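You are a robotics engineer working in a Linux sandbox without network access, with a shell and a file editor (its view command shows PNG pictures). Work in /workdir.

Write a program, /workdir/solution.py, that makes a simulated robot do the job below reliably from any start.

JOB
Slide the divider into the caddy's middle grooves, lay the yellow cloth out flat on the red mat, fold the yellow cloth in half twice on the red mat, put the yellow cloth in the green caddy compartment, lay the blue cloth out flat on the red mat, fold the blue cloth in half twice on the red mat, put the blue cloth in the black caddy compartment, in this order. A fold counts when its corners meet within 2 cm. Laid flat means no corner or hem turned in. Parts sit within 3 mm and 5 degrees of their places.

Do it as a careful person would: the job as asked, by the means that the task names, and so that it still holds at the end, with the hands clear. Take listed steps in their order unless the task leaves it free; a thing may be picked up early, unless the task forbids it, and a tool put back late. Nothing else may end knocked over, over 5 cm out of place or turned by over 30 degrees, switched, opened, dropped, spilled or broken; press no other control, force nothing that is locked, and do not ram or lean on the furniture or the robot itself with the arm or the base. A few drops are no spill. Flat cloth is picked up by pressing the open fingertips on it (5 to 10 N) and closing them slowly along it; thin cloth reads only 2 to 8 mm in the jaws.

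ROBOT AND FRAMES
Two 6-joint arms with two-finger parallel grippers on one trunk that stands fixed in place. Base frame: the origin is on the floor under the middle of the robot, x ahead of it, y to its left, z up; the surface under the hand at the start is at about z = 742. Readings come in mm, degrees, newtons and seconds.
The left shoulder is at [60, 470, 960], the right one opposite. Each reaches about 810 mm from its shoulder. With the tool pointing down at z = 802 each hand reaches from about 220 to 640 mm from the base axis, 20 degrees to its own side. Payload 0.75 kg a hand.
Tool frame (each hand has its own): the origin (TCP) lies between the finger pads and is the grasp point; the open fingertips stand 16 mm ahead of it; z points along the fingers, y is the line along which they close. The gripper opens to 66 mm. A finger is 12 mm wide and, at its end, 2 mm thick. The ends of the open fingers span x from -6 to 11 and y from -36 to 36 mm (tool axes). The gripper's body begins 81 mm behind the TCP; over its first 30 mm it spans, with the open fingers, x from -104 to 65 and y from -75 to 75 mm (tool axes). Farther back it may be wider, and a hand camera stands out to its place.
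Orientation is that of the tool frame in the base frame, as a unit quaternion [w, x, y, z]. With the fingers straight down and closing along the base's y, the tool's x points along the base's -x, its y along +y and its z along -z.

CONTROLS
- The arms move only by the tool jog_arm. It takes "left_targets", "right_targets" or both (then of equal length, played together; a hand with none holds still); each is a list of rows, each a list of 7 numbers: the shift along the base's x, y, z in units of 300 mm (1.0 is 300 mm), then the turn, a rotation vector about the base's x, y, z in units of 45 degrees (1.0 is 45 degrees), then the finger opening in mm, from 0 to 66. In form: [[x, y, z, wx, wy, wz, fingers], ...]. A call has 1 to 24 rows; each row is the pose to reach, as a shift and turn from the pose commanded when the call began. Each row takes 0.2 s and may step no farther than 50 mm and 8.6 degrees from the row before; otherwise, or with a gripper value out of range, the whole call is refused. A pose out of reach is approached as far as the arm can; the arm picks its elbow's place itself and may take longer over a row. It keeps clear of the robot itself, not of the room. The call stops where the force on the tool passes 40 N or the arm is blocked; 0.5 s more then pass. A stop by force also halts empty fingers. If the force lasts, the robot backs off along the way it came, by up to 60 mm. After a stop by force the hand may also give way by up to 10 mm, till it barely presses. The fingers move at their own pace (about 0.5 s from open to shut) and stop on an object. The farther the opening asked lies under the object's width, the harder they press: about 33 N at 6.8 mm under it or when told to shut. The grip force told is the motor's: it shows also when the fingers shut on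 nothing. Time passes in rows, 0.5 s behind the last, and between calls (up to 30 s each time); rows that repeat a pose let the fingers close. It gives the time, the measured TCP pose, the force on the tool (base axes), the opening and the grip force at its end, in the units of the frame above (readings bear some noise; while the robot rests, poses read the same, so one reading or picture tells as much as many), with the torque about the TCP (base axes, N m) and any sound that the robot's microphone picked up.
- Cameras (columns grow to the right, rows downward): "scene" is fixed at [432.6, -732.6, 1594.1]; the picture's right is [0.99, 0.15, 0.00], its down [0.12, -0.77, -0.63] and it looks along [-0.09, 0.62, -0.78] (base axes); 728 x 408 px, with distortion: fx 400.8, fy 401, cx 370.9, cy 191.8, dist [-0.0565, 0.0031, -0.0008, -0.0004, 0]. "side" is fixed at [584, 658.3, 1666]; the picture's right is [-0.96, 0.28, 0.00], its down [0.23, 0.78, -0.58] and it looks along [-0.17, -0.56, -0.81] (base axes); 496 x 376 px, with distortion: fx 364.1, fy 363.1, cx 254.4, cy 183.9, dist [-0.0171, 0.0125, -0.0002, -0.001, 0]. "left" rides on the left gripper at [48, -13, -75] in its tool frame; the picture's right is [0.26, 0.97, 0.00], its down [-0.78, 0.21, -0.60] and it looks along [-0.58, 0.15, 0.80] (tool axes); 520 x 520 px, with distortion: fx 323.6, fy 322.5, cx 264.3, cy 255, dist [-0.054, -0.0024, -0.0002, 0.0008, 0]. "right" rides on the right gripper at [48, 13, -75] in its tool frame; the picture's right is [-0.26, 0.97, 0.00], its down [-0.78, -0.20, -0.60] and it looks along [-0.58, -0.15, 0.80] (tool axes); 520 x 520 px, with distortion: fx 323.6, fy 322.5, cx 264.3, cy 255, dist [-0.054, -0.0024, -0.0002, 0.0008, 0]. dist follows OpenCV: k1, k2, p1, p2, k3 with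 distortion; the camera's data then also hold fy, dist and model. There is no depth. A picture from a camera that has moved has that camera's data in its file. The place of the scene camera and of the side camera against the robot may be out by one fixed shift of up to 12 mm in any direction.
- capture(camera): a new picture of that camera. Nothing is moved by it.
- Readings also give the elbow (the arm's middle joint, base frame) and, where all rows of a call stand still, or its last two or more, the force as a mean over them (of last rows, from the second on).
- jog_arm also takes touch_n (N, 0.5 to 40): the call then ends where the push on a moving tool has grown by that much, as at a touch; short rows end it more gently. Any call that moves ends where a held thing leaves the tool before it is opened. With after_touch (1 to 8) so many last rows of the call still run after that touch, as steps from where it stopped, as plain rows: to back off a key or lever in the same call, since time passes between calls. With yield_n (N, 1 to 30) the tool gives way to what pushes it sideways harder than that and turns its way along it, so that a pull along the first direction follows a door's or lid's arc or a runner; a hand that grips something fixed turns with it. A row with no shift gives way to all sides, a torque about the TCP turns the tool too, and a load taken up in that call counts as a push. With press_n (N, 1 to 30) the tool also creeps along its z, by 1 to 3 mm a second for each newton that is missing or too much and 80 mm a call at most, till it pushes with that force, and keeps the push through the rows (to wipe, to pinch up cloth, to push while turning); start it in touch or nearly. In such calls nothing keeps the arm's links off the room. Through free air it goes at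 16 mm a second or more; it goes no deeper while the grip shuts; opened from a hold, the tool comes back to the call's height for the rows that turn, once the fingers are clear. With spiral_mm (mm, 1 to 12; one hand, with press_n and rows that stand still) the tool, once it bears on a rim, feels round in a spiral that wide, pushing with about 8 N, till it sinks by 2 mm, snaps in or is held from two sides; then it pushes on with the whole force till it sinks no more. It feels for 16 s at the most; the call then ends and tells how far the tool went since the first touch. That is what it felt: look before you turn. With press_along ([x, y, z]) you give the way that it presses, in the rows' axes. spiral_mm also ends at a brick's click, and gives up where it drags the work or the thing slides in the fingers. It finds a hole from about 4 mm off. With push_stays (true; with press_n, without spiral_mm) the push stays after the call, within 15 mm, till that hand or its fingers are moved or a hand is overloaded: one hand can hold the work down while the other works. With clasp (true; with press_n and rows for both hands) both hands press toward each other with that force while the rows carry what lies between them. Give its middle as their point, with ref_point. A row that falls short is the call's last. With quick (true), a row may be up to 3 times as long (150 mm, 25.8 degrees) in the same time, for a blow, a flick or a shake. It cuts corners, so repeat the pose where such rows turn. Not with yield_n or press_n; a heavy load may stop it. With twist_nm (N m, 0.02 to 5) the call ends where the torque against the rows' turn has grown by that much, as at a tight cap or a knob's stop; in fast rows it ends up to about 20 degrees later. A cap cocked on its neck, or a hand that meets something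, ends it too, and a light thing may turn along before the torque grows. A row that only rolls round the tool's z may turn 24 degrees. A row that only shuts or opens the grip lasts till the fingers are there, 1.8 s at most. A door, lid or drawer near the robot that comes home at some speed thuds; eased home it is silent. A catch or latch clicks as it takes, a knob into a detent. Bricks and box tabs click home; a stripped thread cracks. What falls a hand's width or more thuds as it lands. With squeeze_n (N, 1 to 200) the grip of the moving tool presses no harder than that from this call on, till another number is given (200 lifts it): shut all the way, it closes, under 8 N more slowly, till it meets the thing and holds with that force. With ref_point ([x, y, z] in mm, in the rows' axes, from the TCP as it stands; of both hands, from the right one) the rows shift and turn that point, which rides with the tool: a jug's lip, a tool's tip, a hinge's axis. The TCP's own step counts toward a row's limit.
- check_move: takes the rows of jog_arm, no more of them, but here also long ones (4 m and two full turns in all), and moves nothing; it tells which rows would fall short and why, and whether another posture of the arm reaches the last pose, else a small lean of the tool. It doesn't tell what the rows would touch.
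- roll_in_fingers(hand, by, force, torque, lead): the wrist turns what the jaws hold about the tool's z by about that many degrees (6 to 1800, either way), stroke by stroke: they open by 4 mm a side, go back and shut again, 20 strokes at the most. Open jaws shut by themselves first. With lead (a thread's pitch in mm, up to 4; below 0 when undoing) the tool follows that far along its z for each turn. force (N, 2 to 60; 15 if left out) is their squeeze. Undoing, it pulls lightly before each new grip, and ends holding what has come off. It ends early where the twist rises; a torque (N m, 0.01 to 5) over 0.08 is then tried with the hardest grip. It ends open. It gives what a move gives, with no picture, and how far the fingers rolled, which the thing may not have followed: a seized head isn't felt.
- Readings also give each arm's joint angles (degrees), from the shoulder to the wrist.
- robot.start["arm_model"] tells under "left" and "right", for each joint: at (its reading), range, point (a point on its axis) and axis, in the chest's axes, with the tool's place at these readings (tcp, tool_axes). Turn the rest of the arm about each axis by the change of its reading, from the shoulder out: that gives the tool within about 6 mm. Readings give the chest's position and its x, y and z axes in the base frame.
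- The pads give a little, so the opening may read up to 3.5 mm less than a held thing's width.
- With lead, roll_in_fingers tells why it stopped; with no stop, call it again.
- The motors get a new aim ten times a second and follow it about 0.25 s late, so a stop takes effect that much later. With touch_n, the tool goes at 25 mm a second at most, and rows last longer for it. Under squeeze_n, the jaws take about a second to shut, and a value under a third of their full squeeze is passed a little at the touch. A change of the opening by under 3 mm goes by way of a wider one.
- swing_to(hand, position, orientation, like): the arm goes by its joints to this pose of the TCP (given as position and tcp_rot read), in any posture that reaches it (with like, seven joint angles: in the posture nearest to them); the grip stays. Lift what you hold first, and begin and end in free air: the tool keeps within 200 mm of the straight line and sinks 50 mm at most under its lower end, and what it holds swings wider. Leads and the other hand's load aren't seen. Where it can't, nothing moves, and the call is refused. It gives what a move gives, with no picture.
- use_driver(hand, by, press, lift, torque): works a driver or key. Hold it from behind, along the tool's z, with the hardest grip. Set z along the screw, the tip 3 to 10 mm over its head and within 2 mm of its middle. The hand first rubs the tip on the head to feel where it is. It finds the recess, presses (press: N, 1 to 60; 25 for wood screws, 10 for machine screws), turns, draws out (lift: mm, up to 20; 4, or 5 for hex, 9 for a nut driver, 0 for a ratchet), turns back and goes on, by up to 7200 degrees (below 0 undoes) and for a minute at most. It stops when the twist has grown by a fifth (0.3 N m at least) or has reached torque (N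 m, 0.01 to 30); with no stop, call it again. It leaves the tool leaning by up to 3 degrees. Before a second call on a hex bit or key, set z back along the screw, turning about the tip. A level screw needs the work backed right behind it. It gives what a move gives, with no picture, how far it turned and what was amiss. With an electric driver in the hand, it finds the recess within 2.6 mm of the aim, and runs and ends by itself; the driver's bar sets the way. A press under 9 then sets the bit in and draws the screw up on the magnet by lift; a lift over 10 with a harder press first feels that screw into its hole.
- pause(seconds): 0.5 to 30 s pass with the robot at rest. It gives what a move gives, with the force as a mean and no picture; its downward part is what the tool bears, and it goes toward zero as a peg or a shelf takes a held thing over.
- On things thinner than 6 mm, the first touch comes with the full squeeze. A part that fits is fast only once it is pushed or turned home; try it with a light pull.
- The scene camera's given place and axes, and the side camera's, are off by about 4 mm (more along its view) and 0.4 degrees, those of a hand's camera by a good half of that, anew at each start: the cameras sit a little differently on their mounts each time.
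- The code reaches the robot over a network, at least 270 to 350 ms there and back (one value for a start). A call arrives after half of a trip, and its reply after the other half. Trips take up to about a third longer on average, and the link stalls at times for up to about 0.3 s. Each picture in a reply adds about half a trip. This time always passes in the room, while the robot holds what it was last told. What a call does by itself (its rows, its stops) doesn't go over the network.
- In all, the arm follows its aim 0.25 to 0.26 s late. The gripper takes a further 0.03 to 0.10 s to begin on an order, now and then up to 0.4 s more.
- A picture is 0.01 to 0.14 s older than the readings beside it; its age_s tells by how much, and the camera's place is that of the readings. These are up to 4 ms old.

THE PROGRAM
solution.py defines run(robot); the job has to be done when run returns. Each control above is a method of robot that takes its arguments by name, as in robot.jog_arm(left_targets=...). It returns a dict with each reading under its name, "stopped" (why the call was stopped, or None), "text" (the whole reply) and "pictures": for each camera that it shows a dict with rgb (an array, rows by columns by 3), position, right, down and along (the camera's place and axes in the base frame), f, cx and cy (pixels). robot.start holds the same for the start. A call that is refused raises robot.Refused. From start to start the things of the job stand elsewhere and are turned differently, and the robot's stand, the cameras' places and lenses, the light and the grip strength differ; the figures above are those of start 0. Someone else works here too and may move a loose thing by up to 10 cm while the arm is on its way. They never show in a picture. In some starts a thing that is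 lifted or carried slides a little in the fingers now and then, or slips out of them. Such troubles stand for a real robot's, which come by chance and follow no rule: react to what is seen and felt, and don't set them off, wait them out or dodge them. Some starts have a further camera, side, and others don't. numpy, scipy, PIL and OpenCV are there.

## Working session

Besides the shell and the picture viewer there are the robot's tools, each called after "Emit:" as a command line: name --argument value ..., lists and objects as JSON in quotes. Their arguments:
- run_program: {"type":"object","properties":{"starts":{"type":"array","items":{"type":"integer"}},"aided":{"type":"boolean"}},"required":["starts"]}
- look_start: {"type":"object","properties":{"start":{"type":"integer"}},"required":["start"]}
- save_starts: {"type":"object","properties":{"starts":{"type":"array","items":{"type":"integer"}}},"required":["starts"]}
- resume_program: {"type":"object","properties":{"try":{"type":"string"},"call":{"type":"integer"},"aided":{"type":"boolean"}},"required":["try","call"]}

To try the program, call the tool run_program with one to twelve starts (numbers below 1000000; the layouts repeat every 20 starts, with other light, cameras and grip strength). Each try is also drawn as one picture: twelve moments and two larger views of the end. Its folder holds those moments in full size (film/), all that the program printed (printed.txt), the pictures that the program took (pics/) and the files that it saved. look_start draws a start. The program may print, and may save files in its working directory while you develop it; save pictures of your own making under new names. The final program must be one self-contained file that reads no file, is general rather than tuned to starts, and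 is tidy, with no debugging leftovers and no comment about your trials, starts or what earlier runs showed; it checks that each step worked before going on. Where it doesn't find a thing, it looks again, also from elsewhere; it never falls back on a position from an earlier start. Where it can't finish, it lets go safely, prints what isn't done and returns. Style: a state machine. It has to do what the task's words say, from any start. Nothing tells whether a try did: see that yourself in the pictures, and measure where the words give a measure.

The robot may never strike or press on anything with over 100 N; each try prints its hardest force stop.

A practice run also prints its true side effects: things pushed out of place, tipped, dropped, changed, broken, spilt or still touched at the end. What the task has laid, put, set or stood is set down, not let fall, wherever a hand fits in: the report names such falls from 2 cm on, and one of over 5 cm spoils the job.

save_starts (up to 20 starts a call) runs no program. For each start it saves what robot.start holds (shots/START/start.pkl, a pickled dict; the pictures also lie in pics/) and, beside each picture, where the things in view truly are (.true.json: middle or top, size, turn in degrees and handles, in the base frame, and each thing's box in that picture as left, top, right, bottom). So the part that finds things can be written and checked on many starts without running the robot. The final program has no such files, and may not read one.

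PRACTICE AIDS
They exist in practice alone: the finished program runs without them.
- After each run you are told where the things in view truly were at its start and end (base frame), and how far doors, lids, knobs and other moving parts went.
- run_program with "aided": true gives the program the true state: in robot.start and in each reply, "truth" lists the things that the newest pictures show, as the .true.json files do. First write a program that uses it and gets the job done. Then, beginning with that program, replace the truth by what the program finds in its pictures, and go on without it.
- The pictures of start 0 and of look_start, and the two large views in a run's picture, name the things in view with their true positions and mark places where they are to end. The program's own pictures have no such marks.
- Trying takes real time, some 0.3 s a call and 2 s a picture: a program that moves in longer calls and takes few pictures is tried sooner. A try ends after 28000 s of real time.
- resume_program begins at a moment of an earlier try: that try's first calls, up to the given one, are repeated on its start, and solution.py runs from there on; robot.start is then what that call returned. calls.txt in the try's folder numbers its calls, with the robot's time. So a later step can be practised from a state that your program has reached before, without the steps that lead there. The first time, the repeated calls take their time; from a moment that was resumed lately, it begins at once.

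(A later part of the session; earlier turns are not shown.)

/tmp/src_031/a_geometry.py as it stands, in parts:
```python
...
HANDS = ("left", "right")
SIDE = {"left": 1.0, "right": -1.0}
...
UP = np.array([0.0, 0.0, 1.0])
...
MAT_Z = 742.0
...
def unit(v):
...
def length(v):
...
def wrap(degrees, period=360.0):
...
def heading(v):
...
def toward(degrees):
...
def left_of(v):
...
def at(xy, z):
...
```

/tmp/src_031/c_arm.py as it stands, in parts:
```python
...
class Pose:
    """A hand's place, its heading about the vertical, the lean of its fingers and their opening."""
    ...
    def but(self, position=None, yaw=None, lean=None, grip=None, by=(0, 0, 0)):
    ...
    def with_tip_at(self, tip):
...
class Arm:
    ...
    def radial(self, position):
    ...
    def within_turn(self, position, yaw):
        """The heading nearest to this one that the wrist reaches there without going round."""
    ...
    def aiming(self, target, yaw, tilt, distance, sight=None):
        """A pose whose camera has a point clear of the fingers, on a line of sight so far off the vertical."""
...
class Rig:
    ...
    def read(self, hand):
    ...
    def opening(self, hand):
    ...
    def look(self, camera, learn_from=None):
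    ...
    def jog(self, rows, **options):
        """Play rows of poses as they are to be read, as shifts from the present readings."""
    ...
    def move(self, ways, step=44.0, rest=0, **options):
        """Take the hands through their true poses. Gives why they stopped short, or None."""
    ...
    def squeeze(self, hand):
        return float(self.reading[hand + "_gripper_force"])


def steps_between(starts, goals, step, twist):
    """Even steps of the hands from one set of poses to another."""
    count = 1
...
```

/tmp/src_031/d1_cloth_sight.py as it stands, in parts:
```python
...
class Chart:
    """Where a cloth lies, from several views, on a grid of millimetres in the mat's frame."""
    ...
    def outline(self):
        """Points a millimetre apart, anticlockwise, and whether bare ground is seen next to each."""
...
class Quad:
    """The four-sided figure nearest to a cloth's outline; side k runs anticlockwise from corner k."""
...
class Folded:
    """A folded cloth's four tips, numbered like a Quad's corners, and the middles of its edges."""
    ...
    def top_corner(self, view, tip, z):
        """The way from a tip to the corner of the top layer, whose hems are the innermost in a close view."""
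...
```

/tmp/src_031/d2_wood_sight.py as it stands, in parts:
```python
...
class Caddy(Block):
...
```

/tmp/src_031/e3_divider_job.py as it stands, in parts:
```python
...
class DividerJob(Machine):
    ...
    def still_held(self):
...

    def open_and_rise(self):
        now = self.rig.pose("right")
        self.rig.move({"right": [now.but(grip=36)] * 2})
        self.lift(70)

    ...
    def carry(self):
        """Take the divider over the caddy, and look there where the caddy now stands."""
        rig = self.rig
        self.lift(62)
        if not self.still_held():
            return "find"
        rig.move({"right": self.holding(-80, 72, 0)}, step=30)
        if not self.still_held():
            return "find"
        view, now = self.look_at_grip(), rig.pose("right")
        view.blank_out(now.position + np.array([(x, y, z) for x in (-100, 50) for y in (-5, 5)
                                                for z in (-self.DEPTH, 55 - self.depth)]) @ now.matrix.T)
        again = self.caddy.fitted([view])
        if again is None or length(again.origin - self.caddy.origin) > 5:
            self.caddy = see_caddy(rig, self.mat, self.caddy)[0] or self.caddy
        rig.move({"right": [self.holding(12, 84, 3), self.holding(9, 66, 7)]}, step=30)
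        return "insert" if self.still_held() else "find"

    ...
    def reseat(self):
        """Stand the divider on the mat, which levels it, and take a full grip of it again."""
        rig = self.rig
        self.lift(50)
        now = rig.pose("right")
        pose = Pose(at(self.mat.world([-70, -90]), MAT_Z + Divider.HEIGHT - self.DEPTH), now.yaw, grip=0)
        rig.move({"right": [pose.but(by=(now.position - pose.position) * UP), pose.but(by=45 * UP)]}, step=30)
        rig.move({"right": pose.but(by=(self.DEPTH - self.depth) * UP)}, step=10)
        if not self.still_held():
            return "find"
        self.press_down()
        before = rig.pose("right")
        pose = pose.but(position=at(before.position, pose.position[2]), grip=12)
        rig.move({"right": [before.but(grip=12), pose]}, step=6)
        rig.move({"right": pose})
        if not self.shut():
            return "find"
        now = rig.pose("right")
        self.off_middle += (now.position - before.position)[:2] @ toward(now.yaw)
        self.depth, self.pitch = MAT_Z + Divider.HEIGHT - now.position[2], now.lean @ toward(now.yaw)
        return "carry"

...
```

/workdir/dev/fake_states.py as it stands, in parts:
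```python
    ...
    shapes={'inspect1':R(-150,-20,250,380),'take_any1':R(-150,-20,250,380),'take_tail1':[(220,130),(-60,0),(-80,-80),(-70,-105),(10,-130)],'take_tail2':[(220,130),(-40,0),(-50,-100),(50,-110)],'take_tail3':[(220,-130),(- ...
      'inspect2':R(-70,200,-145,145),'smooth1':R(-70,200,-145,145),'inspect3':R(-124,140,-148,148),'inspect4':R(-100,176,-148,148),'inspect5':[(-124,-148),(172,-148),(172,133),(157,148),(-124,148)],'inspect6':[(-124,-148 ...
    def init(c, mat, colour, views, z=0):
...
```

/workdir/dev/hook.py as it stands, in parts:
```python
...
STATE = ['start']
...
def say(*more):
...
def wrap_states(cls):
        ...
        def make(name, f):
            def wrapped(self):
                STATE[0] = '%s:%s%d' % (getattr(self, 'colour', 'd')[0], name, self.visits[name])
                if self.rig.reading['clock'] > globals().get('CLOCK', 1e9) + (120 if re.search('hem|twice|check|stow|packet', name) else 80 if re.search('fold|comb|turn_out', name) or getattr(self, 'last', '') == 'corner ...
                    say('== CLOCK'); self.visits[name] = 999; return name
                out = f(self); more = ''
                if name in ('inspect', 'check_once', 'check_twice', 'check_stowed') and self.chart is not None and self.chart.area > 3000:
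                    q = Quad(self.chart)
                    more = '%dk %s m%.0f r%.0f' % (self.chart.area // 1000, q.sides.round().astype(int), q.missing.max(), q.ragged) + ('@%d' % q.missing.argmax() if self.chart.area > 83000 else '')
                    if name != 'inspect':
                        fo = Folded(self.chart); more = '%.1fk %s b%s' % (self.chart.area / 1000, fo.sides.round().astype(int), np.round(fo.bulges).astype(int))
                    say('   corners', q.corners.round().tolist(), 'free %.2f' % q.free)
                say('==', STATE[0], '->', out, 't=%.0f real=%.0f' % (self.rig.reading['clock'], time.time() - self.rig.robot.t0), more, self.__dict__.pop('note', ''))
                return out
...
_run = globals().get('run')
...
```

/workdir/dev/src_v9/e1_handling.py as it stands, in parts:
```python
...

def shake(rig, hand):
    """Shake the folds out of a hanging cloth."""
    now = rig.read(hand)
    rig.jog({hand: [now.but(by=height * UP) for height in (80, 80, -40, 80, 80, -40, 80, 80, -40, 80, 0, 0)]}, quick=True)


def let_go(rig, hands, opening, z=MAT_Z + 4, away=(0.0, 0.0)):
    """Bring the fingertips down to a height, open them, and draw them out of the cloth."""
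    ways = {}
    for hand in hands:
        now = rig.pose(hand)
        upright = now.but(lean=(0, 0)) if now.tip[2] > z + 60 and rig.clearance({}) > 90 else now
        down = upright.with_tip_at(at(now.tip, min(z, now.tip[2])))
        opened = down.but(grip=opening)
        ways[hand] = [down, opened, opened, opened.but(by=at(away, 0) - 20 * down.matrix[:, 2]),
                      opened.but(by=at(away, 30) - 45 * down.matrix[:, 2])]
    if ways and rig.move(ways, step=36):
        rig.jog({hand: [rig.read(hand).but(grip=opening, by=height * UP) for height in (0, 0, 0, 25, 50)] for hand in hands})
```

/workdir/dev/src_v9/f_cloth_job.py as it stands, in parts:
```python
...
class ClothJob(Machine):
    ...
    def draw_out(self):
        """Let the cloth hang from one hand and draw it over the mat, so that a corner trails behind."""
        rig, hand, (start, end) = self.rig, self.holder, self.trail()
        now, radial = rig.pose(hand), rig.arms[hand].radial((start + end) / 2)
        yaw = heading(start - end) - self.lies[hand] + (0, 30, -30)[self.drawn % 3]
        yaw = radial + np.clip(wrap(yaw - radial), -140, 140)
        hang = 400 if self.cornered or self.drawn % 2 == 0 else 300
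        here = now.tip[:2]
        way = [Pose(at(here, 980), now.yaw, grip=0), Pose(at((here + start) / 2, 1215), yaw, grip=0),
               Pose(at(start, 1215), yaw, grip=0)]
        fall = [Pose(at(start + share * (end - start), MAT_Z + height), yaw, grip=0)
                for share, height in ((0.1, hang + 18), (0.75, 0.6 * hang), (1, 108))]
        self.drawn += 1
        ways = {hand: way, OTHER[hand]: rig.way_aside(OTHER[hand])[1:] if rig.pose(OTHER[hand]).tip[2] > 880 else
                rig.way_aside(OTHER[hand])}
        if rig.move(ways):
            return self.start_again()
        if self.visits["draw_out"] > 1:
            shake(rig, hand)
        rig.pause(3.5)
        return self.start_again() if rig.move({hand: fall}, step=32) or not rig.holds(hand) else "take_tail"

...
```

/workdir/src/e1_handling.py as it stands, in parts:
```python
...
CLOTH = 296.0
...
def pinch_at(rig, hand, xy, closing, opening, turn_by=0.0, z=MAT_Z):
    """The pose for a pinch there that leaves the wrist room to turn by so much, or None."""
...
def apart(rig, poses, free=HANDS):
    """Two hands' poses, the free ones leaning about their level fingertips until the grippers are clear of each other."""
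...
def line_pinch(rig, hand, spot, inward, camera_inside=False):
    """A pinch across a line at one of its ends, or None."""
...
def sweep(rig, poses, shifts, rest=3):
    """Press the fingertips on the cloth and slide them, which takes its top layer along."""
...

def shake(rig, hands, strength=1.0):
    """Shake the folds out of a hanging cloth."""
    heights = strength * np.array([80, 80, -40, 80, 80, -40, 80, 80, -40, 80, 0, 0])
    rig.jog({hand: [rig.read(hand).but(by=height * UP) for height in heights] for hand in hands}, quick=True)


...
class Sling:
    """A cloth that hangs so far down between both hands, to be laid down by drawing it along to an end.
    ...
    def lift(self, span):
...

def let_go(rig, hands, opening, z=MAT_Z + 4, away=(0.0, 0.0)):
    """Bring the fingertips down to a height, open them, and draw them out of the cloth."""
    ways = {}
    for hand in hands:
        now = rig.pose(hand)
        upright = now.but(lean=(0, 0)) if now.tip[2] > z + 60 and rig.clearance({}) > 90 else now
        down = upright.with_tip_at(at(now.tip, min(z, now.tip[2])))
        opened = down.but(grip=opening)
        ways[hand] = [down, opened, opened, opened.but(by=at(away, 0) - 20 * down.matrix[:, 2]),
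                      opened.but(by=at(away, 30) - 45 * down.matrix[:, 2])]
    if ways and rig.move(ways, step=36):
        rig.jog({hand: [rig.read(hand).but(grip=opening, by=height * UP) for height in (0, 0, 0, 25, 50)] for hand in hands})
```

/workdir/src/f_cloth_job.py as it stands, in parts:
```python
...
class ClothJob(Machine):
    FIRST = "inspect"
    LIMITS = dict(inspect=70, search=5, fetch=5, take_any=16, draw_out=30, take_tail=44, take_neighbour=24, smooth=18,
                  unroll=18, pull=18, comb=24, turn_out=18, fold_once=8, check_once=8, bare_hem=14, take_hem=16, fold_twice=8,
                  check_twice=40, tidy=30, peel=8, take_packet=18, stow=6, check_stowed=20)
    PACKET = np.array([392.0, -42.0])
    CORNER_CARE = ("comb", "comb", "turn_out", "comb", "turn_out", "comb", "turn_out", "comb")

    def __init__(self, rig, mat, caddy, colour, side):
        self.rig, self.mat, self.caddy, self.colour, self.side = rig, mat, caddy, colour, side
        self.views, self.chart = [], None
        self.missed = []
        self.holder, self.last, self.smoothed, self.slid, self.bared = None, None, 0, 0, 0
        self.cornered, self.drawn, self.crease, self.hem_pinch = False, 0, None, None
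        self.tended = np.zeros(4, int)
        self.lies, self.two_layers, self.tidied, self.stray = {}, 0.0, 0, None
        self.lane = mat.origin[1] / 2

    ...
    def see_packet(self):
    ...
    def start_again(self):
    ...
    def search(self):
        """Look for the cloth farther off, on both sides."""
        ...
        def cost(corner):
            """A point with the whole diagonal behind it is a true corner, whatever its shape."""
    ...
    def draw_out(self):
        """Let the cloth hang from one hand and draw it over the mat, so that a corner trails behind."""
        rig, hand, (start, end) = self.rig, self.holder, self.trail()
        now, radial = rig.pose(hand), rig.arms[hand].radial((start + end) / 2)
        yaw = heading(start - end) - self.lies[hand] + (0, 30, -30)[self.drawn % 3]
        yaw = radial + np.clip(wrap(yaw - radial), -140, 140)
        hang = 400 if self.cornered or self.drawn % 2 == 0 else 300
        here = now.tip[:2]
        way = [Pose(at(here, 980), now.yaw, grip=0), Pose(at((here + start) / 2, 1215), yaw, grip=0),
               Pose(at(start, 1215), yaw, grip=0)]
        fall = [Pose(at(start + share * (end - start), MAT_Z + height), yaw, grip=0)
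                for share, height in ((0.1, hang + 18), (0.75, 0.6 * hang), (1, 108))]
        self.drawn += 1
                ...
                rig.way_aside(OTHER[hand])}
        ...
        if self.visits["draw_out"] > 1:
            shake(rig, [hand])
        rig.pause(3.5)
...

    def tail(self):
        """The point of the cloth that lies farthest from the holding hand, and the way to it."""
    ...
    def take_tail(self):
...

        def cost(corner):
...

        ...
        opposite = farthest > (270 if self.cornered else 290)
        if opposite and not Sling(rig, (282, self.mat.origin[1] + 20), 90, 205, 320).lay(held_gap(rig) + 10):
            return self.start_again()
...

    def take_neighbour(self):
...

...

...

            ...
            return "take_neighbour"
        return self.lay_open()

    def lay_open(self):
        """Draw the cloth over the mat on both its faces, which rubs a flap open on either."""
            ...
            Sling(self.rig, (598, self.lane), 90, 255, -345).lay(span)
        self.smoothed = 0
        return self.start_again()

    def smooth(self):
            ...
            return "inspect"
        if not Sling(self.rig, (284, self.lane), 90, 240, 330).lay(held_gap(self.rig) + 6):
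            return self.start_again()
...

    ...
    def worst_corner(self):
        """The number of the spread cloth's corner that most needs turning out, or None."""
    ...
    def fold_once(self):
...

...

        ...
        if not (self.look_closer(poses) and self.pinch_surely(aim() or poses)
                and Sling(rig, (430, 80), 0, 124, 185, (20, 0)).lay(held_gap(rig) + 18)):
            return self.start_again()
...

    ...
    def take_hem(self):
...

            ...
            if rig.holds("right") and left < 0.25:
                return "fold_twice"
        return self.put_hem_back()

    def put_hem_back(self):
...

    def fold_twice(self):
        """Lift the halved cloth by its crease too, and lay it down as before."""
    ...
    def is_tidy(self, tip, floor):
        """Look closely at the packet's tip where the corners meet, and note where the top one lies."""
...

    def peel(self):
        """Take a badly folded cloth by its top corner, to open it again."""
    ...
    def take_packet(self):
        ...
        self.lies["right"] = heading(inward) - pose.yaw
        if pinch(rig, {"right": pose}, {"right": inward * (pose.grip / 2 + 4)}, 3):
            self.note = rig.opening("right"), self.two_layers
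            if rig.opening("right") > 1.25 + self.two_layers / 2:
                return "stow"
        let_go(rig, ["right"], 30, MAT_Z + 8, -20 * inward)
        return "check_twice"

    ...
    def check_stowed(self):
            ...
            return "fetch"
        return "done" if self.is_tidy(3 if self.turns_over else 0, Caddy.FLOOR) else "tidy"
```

View /workdir/pics/o.png

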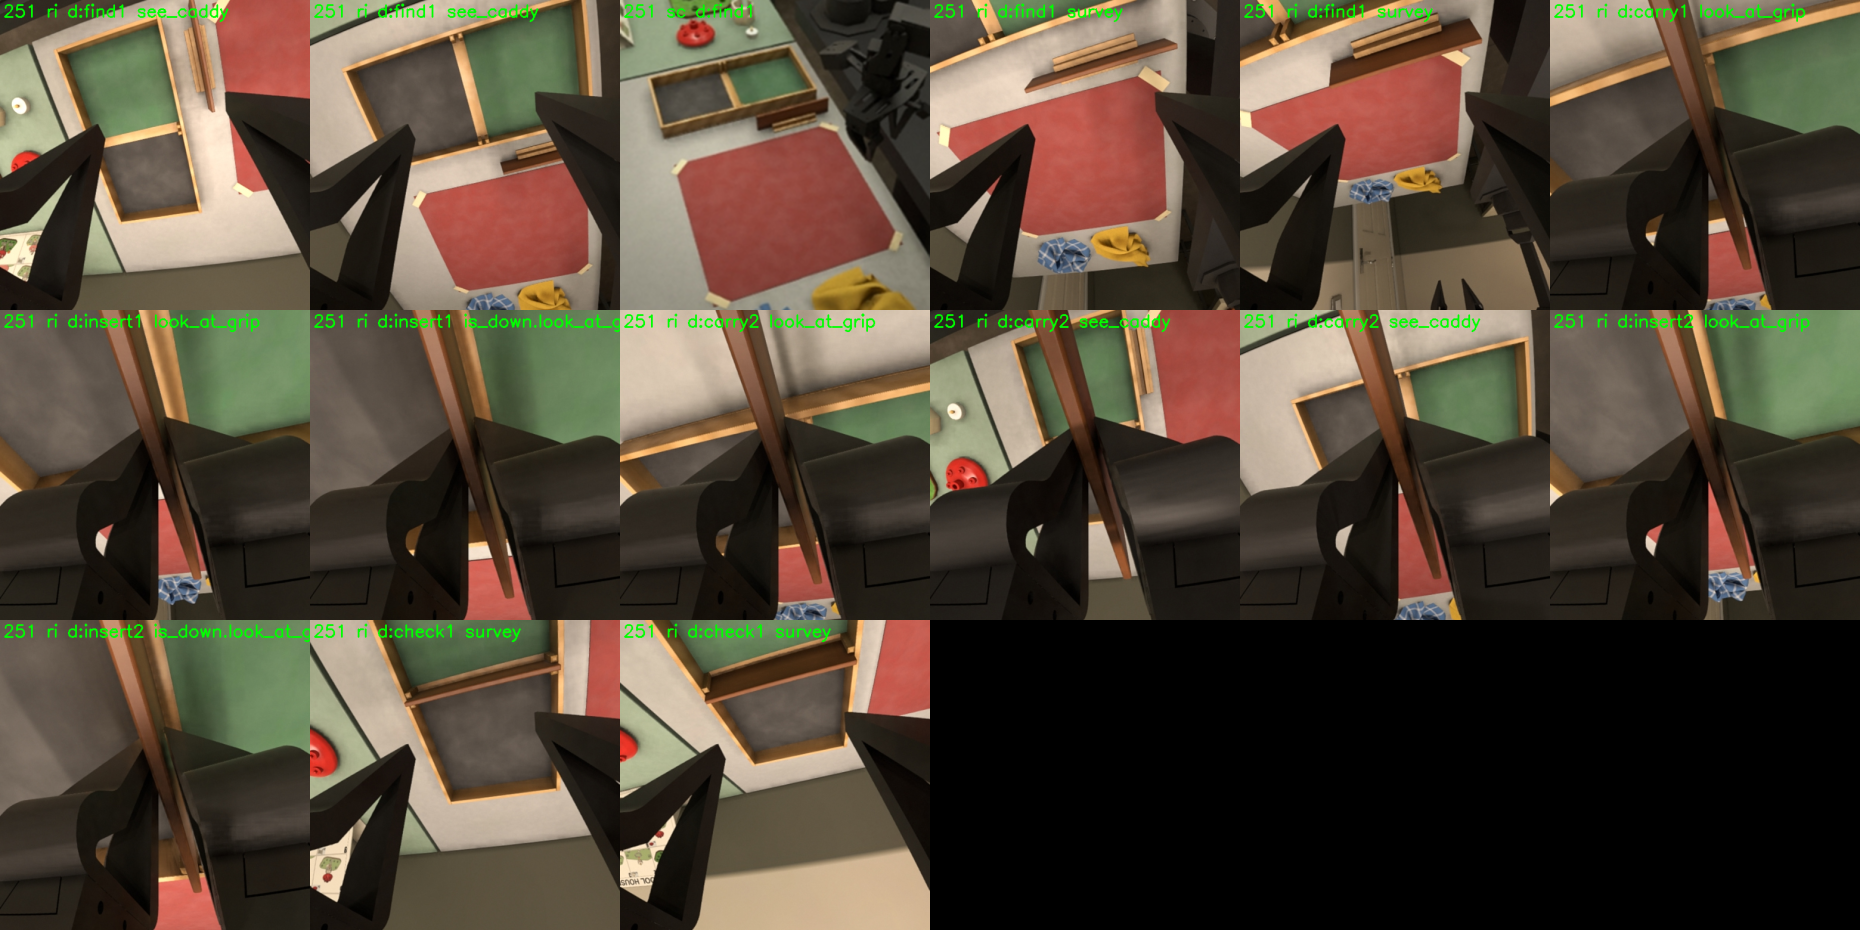

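```bash
cd /workdir/runs; python3 - <<'E'
import glob,re,numpy as np
R={}
for f in sorted(glob.glob('02[3-9]_*/trace.txt')+glob.glob('03*/trace.txt')):
    for l in open(f):
        m=re.search(r'd:(carry|reseat)(\d+) lift.*tip\[([^\]]*)\] aim\[([^\]]*)\].*F\[([^\]]*)\]',l)
        if m: R.setdefault(m.group(1)+('1' if m.group(2)=='1' else 'n'),[]).append((f[:3]+'/'+f[9:12],round(float(m.group(4).split()[2])-float(m.group(3).split()[2])),int(float(m.group(5).split()[2]))))
for k,v in R.items():
    if len(v)>40: print(k,len(v),np.percentile([x[1] for x in v],[0,50,95,100]),np.percentile([x[2] for x in v],[0,5,50,100]))
    else: print(k,v)
E
cd ../dev; rm -f ../pics/o.png; python3 show.py 032 "[246]" "check_once1,take_hem1,check_twice1,packet1 .*(landed|shut),check_stowed" 4 440
```

```text
carry1 84 [ 7. 11. 14. 16.] [-5. -5. -4. -3.]
reseat1 [('023/144', 15, -4), ('026/182', 11, -5), ('026/191', 16, -5), ('028/182', 10, -5), ('028/205', 10, -4), ('029/215', 11, -5), ('029/220', 15, -3), ('030/224', 16, -4), ('032/246', 10, -6), ('032/251', 22, -11)]
carryn [('023/144', 12, -5), ('023/144', 12, -3), ('026/182', 12, -4), ('026/182', 14, -4), ('026/182', 13, -4), ('026/182', 12, -5), ('026/182', 11, -4), ('026/191', 15, -4), ('028/182', 12, -4), ('028/182', 10, -4), ('028/205', 12, -3), ('029/215', 15, -4), ('029/220', 18, -5), ('030/224', 14, -4), ('030/224', 9, -4), ('030/224', 12, -3), ('030/224', 16, -4), ('030/224', 13, -4), ('031/244', 11, -5), ('032/246', 11, -4), ('032/251', 12, -4)]
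reseatn [('023/144', 15, -4), ('026/182', 11, -4), ('026/182', 10, -4), ('026/182', 9, -4), ('026/182', 11, -4), ('028/182', 12, -4), ('030/224', 15, -5), ('030/224', 17, -4), ('030/224', 16, -5), ('030/224', 15, -3)]
```

View /workdir/pics/o.png

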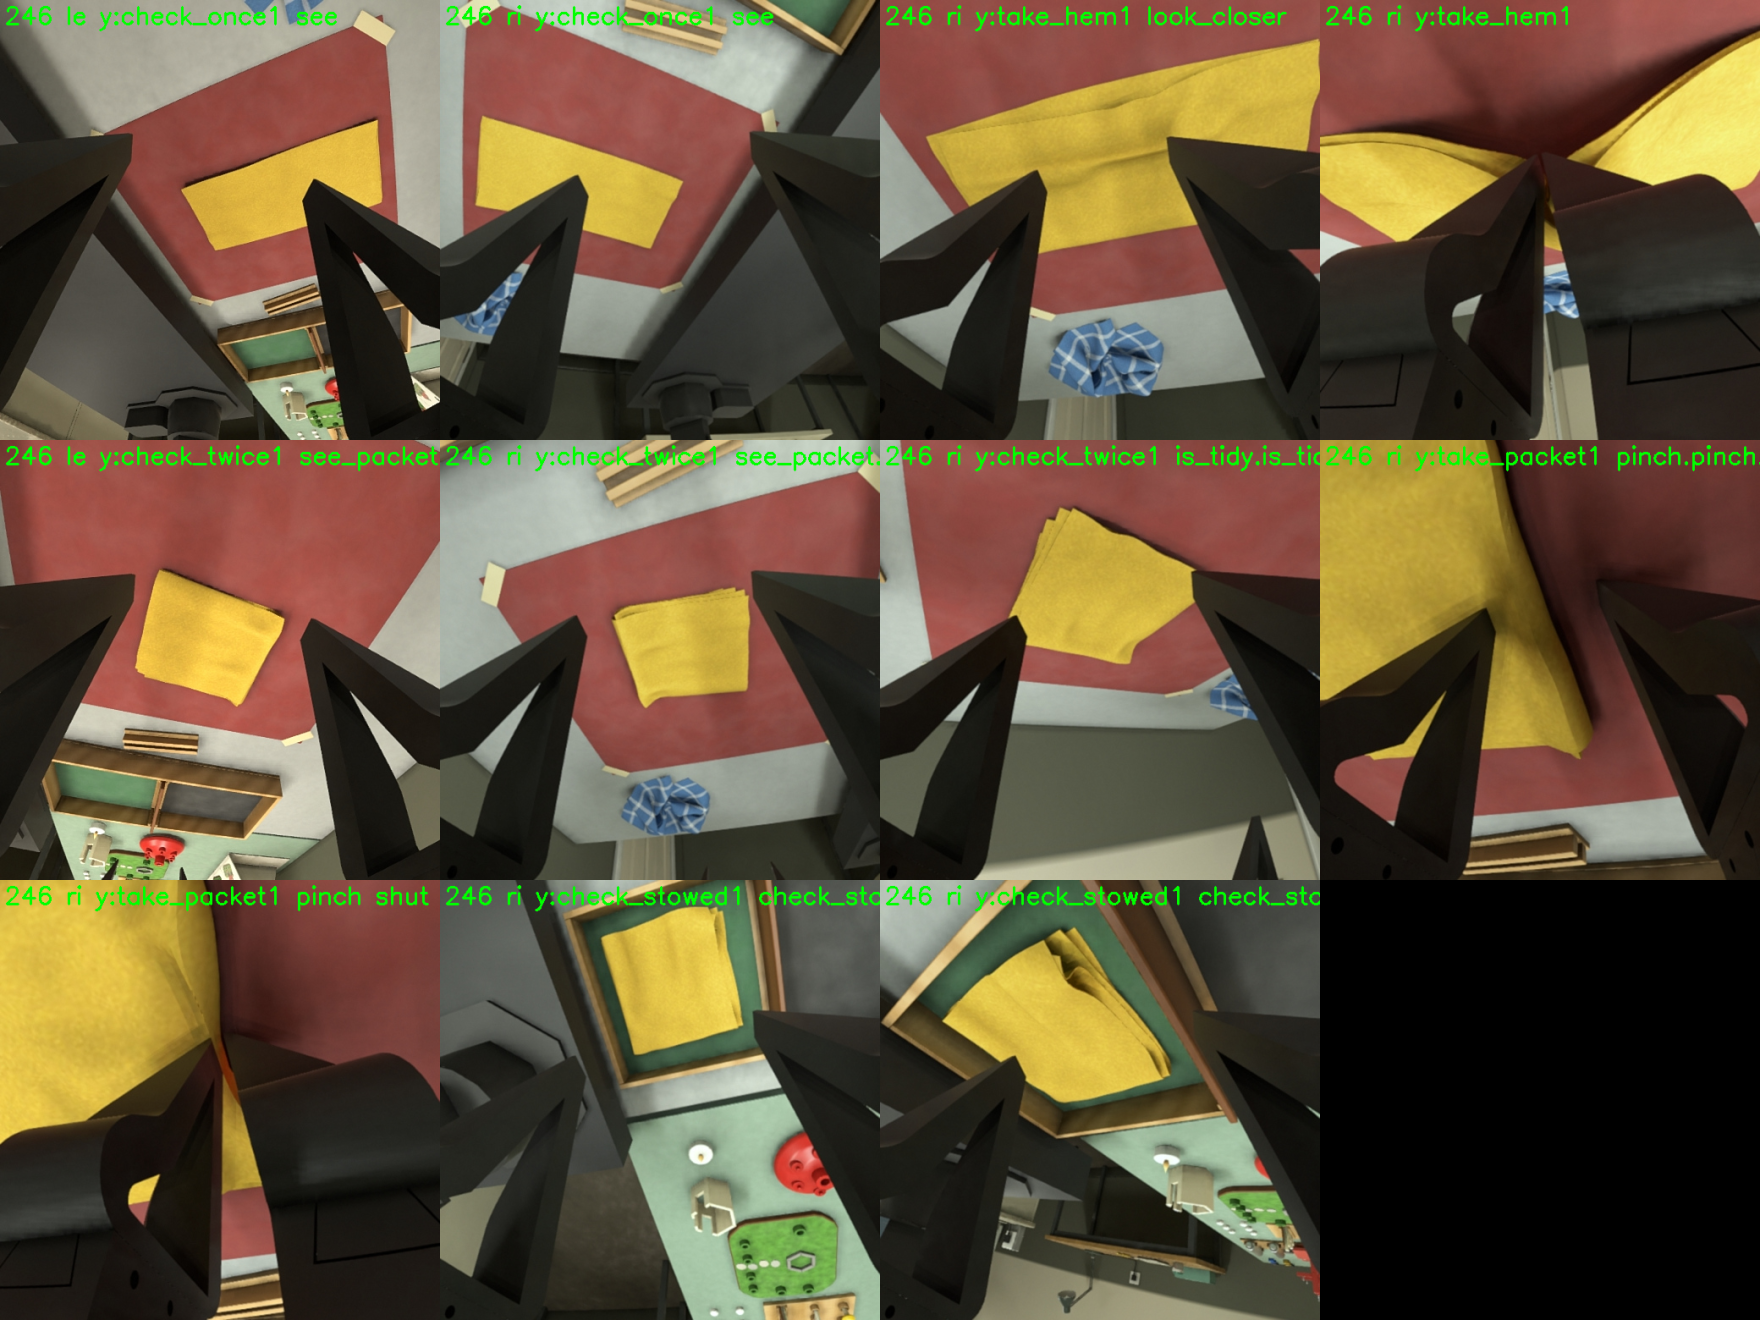

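```bash
cd /workdir; cp -r src /tmp/src_032; python3 - <<'E'
import re
def sub(s,a,b):
    assert s.count(a)==1,(s.count(a),a); return s.replace(a,b)
p='src/e1_handling.py'; s=open(p).read()
s=re.sub(r"V = dict\(.*\)\n\n\n","",s)
a=s.index("def shake("); b=s.index("def let_go")
s=s[:a]+'''def shake(rig, hand):
    """Shake the folds out of a hanging cloth."""
    heights = 80, 80, -40, 80, 80, -40, 80, 80, -40, 80, 0, 0
    rig.jog({hand: [rig.read(hand).but(by=height * UP) for height in heights]}, quick=True)


def held_gap(rig):
    return length(rig.pose("left").tip - rig.pose("right").tip)


def lay(rig, end, chord, span, hang, travel, tilts=(0, 0)):
    """Let the cloth hang between both hands, and lay it down by drawing it along to an end.

    The line from the right hand to the left turns to the heading chord. A travel above zero goes
    to the left of that line. The hem lands on a gentle slope, so that it trails. The fingers tilt
    back by the first angle on a way toward their shoulder, else by the second. Gives whether both
    hands still hold.
    """
    now = {hand: rig.pose(hand) for hand in HANDS}
    line = (now["left"].tip - now["right"].tip)[:2]
    middle = now["right"].tip[:2] + line / 2
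    turn_by = wrap(chord - heading(line))
    path = travel * toward(chord + 90)
    start = end - path

    def poses(spot, height, gap, turned=1, tilted_by=0):
        pair = {}
        for hand, arm in rig.arms.items():
            tip = at(spot + SIDE[hand] * gap / 2 * toward(heading(line) + turned * turn_by), MAT_Z + height)
            back = tilted_by * tilts[int(path @ toward(arm.radial(tip)) >= 0)] * unit(path)
            pair[hand] = Pose(tip, arm.within_turn(tip, now[hand].yaw + turned * turn_by), -back, 0).with_tip_at(tip)
        return apart(rig, pair)

    rise = [poses(middle, 100, np.clip(length(line), span - 25, span) - 6, 0.1),
            poses((middle + start) / 2, hang + 60, span - 8, 0.7), poses(start, hang + 35, span - 6)]
    fall = [poses(start + share * path, height, span - 4, tilted_by=share)
            for share, height in ((1 - (hang - 50) / abs(travel), hang - 40), (1, 7 + hang / 30))]
    for pairs, step, rest in ((rise, 40, 2), (fall, 20 + hang / 18, 0)):
        if rig.move({hand: [pair[hand] for pair in pairs] for hand in HANDS}, step, rest) or not all(map(rig.holds, HANDS)):
            return False
    return True


'''+s[b:]
open(p,'w').write(s)

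p='src/f_cloth_job.py'; s=open(p).read()
s=re.sub(r"\n *self\.note \+?=.*","",s)
s=sub(s,"shake(rig, [hand])","shake(rig, hand)")
s=sub(s,"Sling(rig, (282, self.mat.origin[1] + 20), 90, 205, 320).lay(held_gap(rig) + 10)","lay(rig, (282, self.mat.origin[1] + 20), 90, held_gap(rig) + 10, 205, 320)")
a=s.index("        return self.lay_open()"); b=s.index("        self.smoothed = 0\n        return self.start_again()")
s=s[:a]+'''        lay(self.rig, (598, self.lane), 90, np.clip(held_gap(self.rig), CLOTH - 76, CLOTH - 24), 255, -345)
'''+s[b:]
s=sub(s,"Sling(self.rig, (284, self.lane), 90, 240, 330).lay(held_gap(self.rig) + 6)","lay(self.rig, (284, self.lane), 90, held_gap(self.rig) + 6, 240, 330)")
s=sub(s,"Sling(rig, (430, 80), 0, 124, 185, (20, 0)).lay(held_gap(rig) + 18)","lay(rig, (430, 80), 0, held_gap(rig) + 18, 124, 185, (20, 0))")
s=sub(s,'''                return "fold_twice"
        return self.put_hem_back()''','''                return "take_crease"
        return self.put_hem_back()''')
a=s.index("    def fold_twice(self):"); b=s.index("    def peel(self):")
s=s[:a]+'''    def take_crease(self):
        """Pinch the ridge that the lifted hem raises in the crease, at its very edge, where both layers are one."""
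        rig, held = self.rig, self.rig.pose("right")
        inward = unit(held.tip[:2] - self.crease)

        def aim(depth, lean):
            points, across = self.chart.outline()[0] - self.crease, left_of(inward)
            edge = np.mean([points[np.linalg.norm(points - side * across, axis=1).argmin()] @ inward for side in (20, -20)])
            pose = line_pinch(rig, "left", self.crease + (edge + depth) * inward - 1.5 * across, inward, camera_inside=True)
            pose = pose and pose.but(grip=40.0, lean=max(pose.lean, lean * inward, key=length)).with_tip_at(pose.tip)
            return pose and apart(rig, {"left": pose, "right": held}, ["left"])["left"]

        for depth, thinnest in ((-0.5, 0.9), (2, 0.9), (4.5, 0.6), (7, 0.6)):
            pose = aim(depth, 14)
            if pose is None or rig.move({"left": [pose.but(by=at(-away * inward, height))
                                                  for away, height in ((120, 140), (30, 100))]}):
                break
            closer = Chart(self.mat, self.colour, [rig.look("left", self.mat)])
            self.chart = closer if closer.area > 300 else self.chart
            if pinch(rig, {"left": aim(depth, 7) or pose}) and thinnest < rig.opening("left") < 9:
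                return "fold_twice"
            let_go(rig, ["left"], 40)
        return self.put_hem_back()

    def fold_twice(self):
        """Lift the halved cloth by the ends of its middle line, and lay it down as before."""
        self.two_layers, self.tidied, self.fumbled = self.rig.opening("right"), 0, 0
        if not lay(self.rig, self.PACKET + [74, 0], 90, 156, 124, -220, (10, 10)):
            return self.start_again()
        let_go(self.rig, HANDS, 22, MAT_Z + 12, (14, 0))
        return "check_twice"

    def corner_gap(self, tip, floor):
        """Look closely at the packet's tip where the corners meet. Gives how far the top one lies from it."""
        rig, shape = self.rig, Folded(self.chart)
        spot, arm = at(shape.tips[tip], floor + 5), rig.arms["right"]
        sight = heading(self.chart.middle - spot[:2])
        yaw = arm.radial(spot) + np.clip(sight - arm.radial(spot), -135, 135)
        rig.move({"right": arm.aiming(spot + at(28 * toward(sight + 52), 0), yaw, 38 if floor == MAT_Z else 34, 190, sight)})
        offset = shape.top_corner(rig.look("right"), tip, floor + 5)
        self.stray = spot[:2] + offset + 30 * toward(sight), -offset, floor
        return length(offset)

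    def check_twice(self):
        if not self.see_packet():
            return "inspect"
        if Folded(self.chart).sides.max() > 161 + 3 * self.tidied or not 19000 < self.chart.area < 25200:
            return "peel"
        gap = self.corner_gap(1, MAT_Z)
        if gap < 12 + 2 * self.tidied:
            return "take_packet"
        return "tidy" if gap < 27 and self.tidied < 3 else "peel"

    def tidy(self):
        """Slide the packet's top layer until its corner lies on the others."""
        spot, shift, floor = self.stray
        pose = pinch_at(self.rig, "right", spot, toward(90), 12.0, z=floor + 4)
        if pose and not self.rig.move({"right": pose.but(by=90 * UP)}):
            sweep(self.rig, {"right": pose}, {"right": shift})
        self.tidied += 1
        return "check_twice" if floor == MAT_Z else "check_stowed"

'''+s[b:]
s=sub(s,'''        if pinch(rig, {"right": pose}, {"right": inward * (pose.grip / 2 + 4)}, 3):
            if rig.opening("right") > 1.25 + self.two_layers / 2:
                return "stow"
        let_go(rig, ["right"], 30, MAT_Z + 8, -20 * inward)
        return "check_twice"
''','''        if (pinch(rig, {"right": pose}, {"right": inward * (pose.grip / 2 + 4)}, 3)
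                and rig.opening("right") > 1.25 + self.two_layers / 2):
            return "stow"
        let_go(rig, ["right"], 30, MAT_Z + 8, -20 * inward)
        self.fumbled += 1
        return "check_twice" if self.fumbled < 3 else "peel"
''')
s=sub(s,'''        return "done" if self.is_tidy(3 if self.turns_over else 0, Caddy.FLOOR) else "tidy"''','''        return "done" if self.tidied > 2 or self.corner_gap(3 if self.turns_over else 0, Caddy.FLOOR) < 16 else "tidy"''')
s=sub(s,"self.lies, self.two_layers, self.tidied, self.stray = {}, 0.0, 0, None","self.lies, self.two_layers, self.tidied, self.fumbled, self.stray = {}, 0.0, 0, 0, None")
s=sub(s,"take_hem=16, fold_twice=8,\n                  check_twice=40,","take_hem=16,\n                  take_crease=10, fold_twice=8, check_twice=40,")
open(p,'w').write(s)

p='src/e3_divider_job.py'; s=open(p).read()
s=sub(s,'''    def open_and_rise(self):''','''    def draw_up(self):
        """Lift the divider clear. If it sticks and bears a load, rock it, set it down and try again."""
        rig, low = self.rig, self.rig.pose("right")
        for _ in range(6):
            self.lift(24)
            if rig.load("right") < 7.5:
                rig.move({"right": rig.pose("right").but(by=40 * UP)}, step=16)
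            if rig.load("right") < 7.5:
                return True
            now = rig.pose("right")
            rig.move({"right": [now.but(yaw=now.yaw + twist, lean=now.lean + tilt * toward(now.yaw))
                                for twist, tilt in 4 * ((4, 0), (0, 3), (-4, 0), (0, -3))] + [low]}, step=8)
        self.open_and_rise()
        return False

    def open_and_rise(self):''')
s=sub(s,'''        self.lift(62)
        if not self.still_held():''','''        if not (self.draw_up() and self.still_held()):''')
s=sub(s,'''        self.lift(50)
''','''        if not self.draw_up():
            return "find"
''')
open(p,'w').write(s)
p='src/c_arm.py'; s=open(p).read()
s=sub(s,'''        return float(self.reading[hand + "_gripper_force"])
''','''        return float(self.reading[hand + "_gripper_force"])

    def load(self, hand):
        return -float(self.reading[hand + "_contact_force"][2])
''')
open(p,'w').write(s)
E
cat > dev/e27.py <<'E'
_gap = ClothJob.corner_gap
def corner_gap(self, tip, floor):
    t = Folded(self.chart).tips
    self.rig.robot.tag = ' corner %d %.0f ' % (tip, floor + 5) + ' '.join('%.1f' % v for v in t.ravel())
    out = _gap(self, tip, floor); self.rig.robot.tag = ''; self.note = (-self.stray[1]).round().tolist()
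    return out
ClothJob.corner_gap = corner_gap
_best = ClothJob.best_corner
def best_corner(self, hand, cost, *a):
    c = _best(self, hand, cost, *a)
    if 'tail' in STATE[0]: self.note = c and (round(c.doubt, 1), round(cost(c), 1), round(length(self.tail()[1])))
    return c
ClothJob.best_corner = best_corner
_tend = ClothJob.tend_corner
def tend_corner(self):
    self.note = self.worst_corner(), Quad(self.chart).missing.round().tolist()
    return _tend(self)
ClothJob.tend_corner = tend_corner
_pinch = pinch
def pinch(rig, poses, shifts=None, press=7):
    out = _pinch(rig, poses, shifts, press)
    say('PINCH', STATE[0], out, [(h, rig.opening(h), rig.squeeze(h), (rig.pose(h).tip - poses[h].tip).round(1).tolist()) for h in poses])
    return out
def experiment(robot):
    global REAL; REAL = 3350
    _run(robot)
E
python3 - <<'E'
p='/workdir/dev/hook.py'; s=open(p).read()
s=s.replace("if self.rig.reading['clock'] > globals().get('CLOCK', 1e9) +","if time.time() - self.rig.robot.t0 > globals().get('REAL', 1e9) + (420 if STATE[0][0] == 'b' and re.search('hem|twice|crease|check|stow|packet|tidy', name) else 0) or self.rig.reading['clock'] > globals().get('CLOCK', 1e9) +")
open(p,'w').write(s)
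E
sed -i "s/'fold_twice1':once,/'fold_twice1':once,'take_crease1':once,/" dev/fake_states.py
dev/build.sh dev/e27.py; grep -n "V\[\|note" src/*.py; cd dev; G="==|Error|MOVE|y:take_crease|REACH|File" python3 fake_states.py 3 2>&1 | sed -E 's/ +/ /g' | cut -c1-170 | sed -n '17,40p;$p'; for s in 234 237 238 242 244; do grep -E "== (y:check_stowed1|b:fold_twice1|b:check_stowed1)" ../runs/031_start$s/trace.txt | awk '{print $2,$5,$6}' | tr '\n' ';'; echo; done
```

```text
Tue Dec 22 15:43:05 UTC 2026
== y:comb2 -> inspect t=180 real=3 (3, [1.0, 1.0, 1.0, 11.0])
== y:inspect7 -> fold_once t=183 real=4 88k [297 297 297 297] m1 r1@0 
== y:fold_once1 -> check_once t=204 real=4 
== y:check_once1 -> bare_hem t=209 real=4 44.3k [148 295 147 295] b[1 1 1 1] 
== y:bare_hem1 -> take_hem t=219 real=4 
== y:take_hem1 -> take_crease t=232 real=4 
#144 y:take_crease1 t=237.5 n24 | l tip[422.1 204.2 920.7] aim[422.1 204.2 920.7] yaw30 lean[ -0. -10.] F[ 1. -1. -0.] o47.1 g30
#145 y:take_crease1 t=240.7 n12 | l tip[424.5 109.5 842.3] aim[424.5 109.5 842.3] yaw89 lean[ -0. -14.] F[ 1. -1. -0.] o40.0 g30
#147 y:take_crease1 pinch.pinch.touch_down t=242.4 n4 | l tip[440.5 78.9 780.1] aim[440.5 78.9 780.1] yaw89 lean[-0. -7.] F[ 1. -1. -0.] o40.0 g30
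#148 y:take_crease1 pinch.pinch.touch_down t=243.8 n3 | l tip[432.3 79.1 761.1] aim[432.3 79.1 761.1] yaw89 lean[-0. -7.] F[ 1. -1. -0.] o40.0 g30
#149 y:take_crease1 pinch.pinch.touch_down t=245.2 n3 | l tip[424.1 79.4 742.1] aim[424.1 79.4 742.1] yaw89 lean[-0. -7.] F[ 1. -1. -0.] o40.0 g30
#150 y:take_crease1 pinch.pinch t=248.9 n14 | l tip[424.1 79.4 742.1] aim[424.1 79.4 742.1] yaw89 lean[-0. -7.] F[ 1. -1. -0.] o1.3 g30
PINCH y:take_crease1 True [('left', 1.3, 30.0, [-0.3, -2.0, -0.9])]
== y:take_crease1 -> fold_twice t=249 real=4 
== y:fold_twice1 -> check_twice t=257 real=4 
== y:check_twice1 -> tidy t=267 real=4 22.2k [148 147 147 147] b[1 1 1 1] [11.0, 11.0]
== y:tidy1 -> check_twice t=281 real=5 
== y:check_twice2 -> take_packet t=286 real=5 22.2k [148 147 147 147] b[1 1 1 1] [0.0, 0.0]
== y:take_packet1 -> stow t=311 real=5 
== y:stow1 -> check_stowed t=324 real=5 
== y:check_stowed1 -> done t=330 real=5 22.8k [150 149 149 149] b[1 1 1 1] [-11.0, -11.0]
== y:check_stowed1 -> stow_blue t=330 real=5 
== b:inspect1 -> take_any t=341 real=5 17k [131 131 131 131] m1 r1 
== b:take_any1 -> draw_out t=353 real=6 

y:check_stowed1 t=438 real=1213;b:fold_twice1 t=1142 real=3330;
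y:check_stowed1 t=447 real=1166;b:fold_twice1 t=833 real=2265;b:check_stowed1 t=1123 real=2827;
y:check_stowed1 t=451 real=1176;b:fold_twice1 t=810 real=2136;
y:check_stowed1 t=465 real=1268;b:fold_twice1 t=814 real=2332;b:check_stowed1 t=872 real=2508;
y:check_stowed1 t=830 real=1859;y:check_stowed1 t=830 real=1859;b:fold_twice1 t=1126 real=2699;
```

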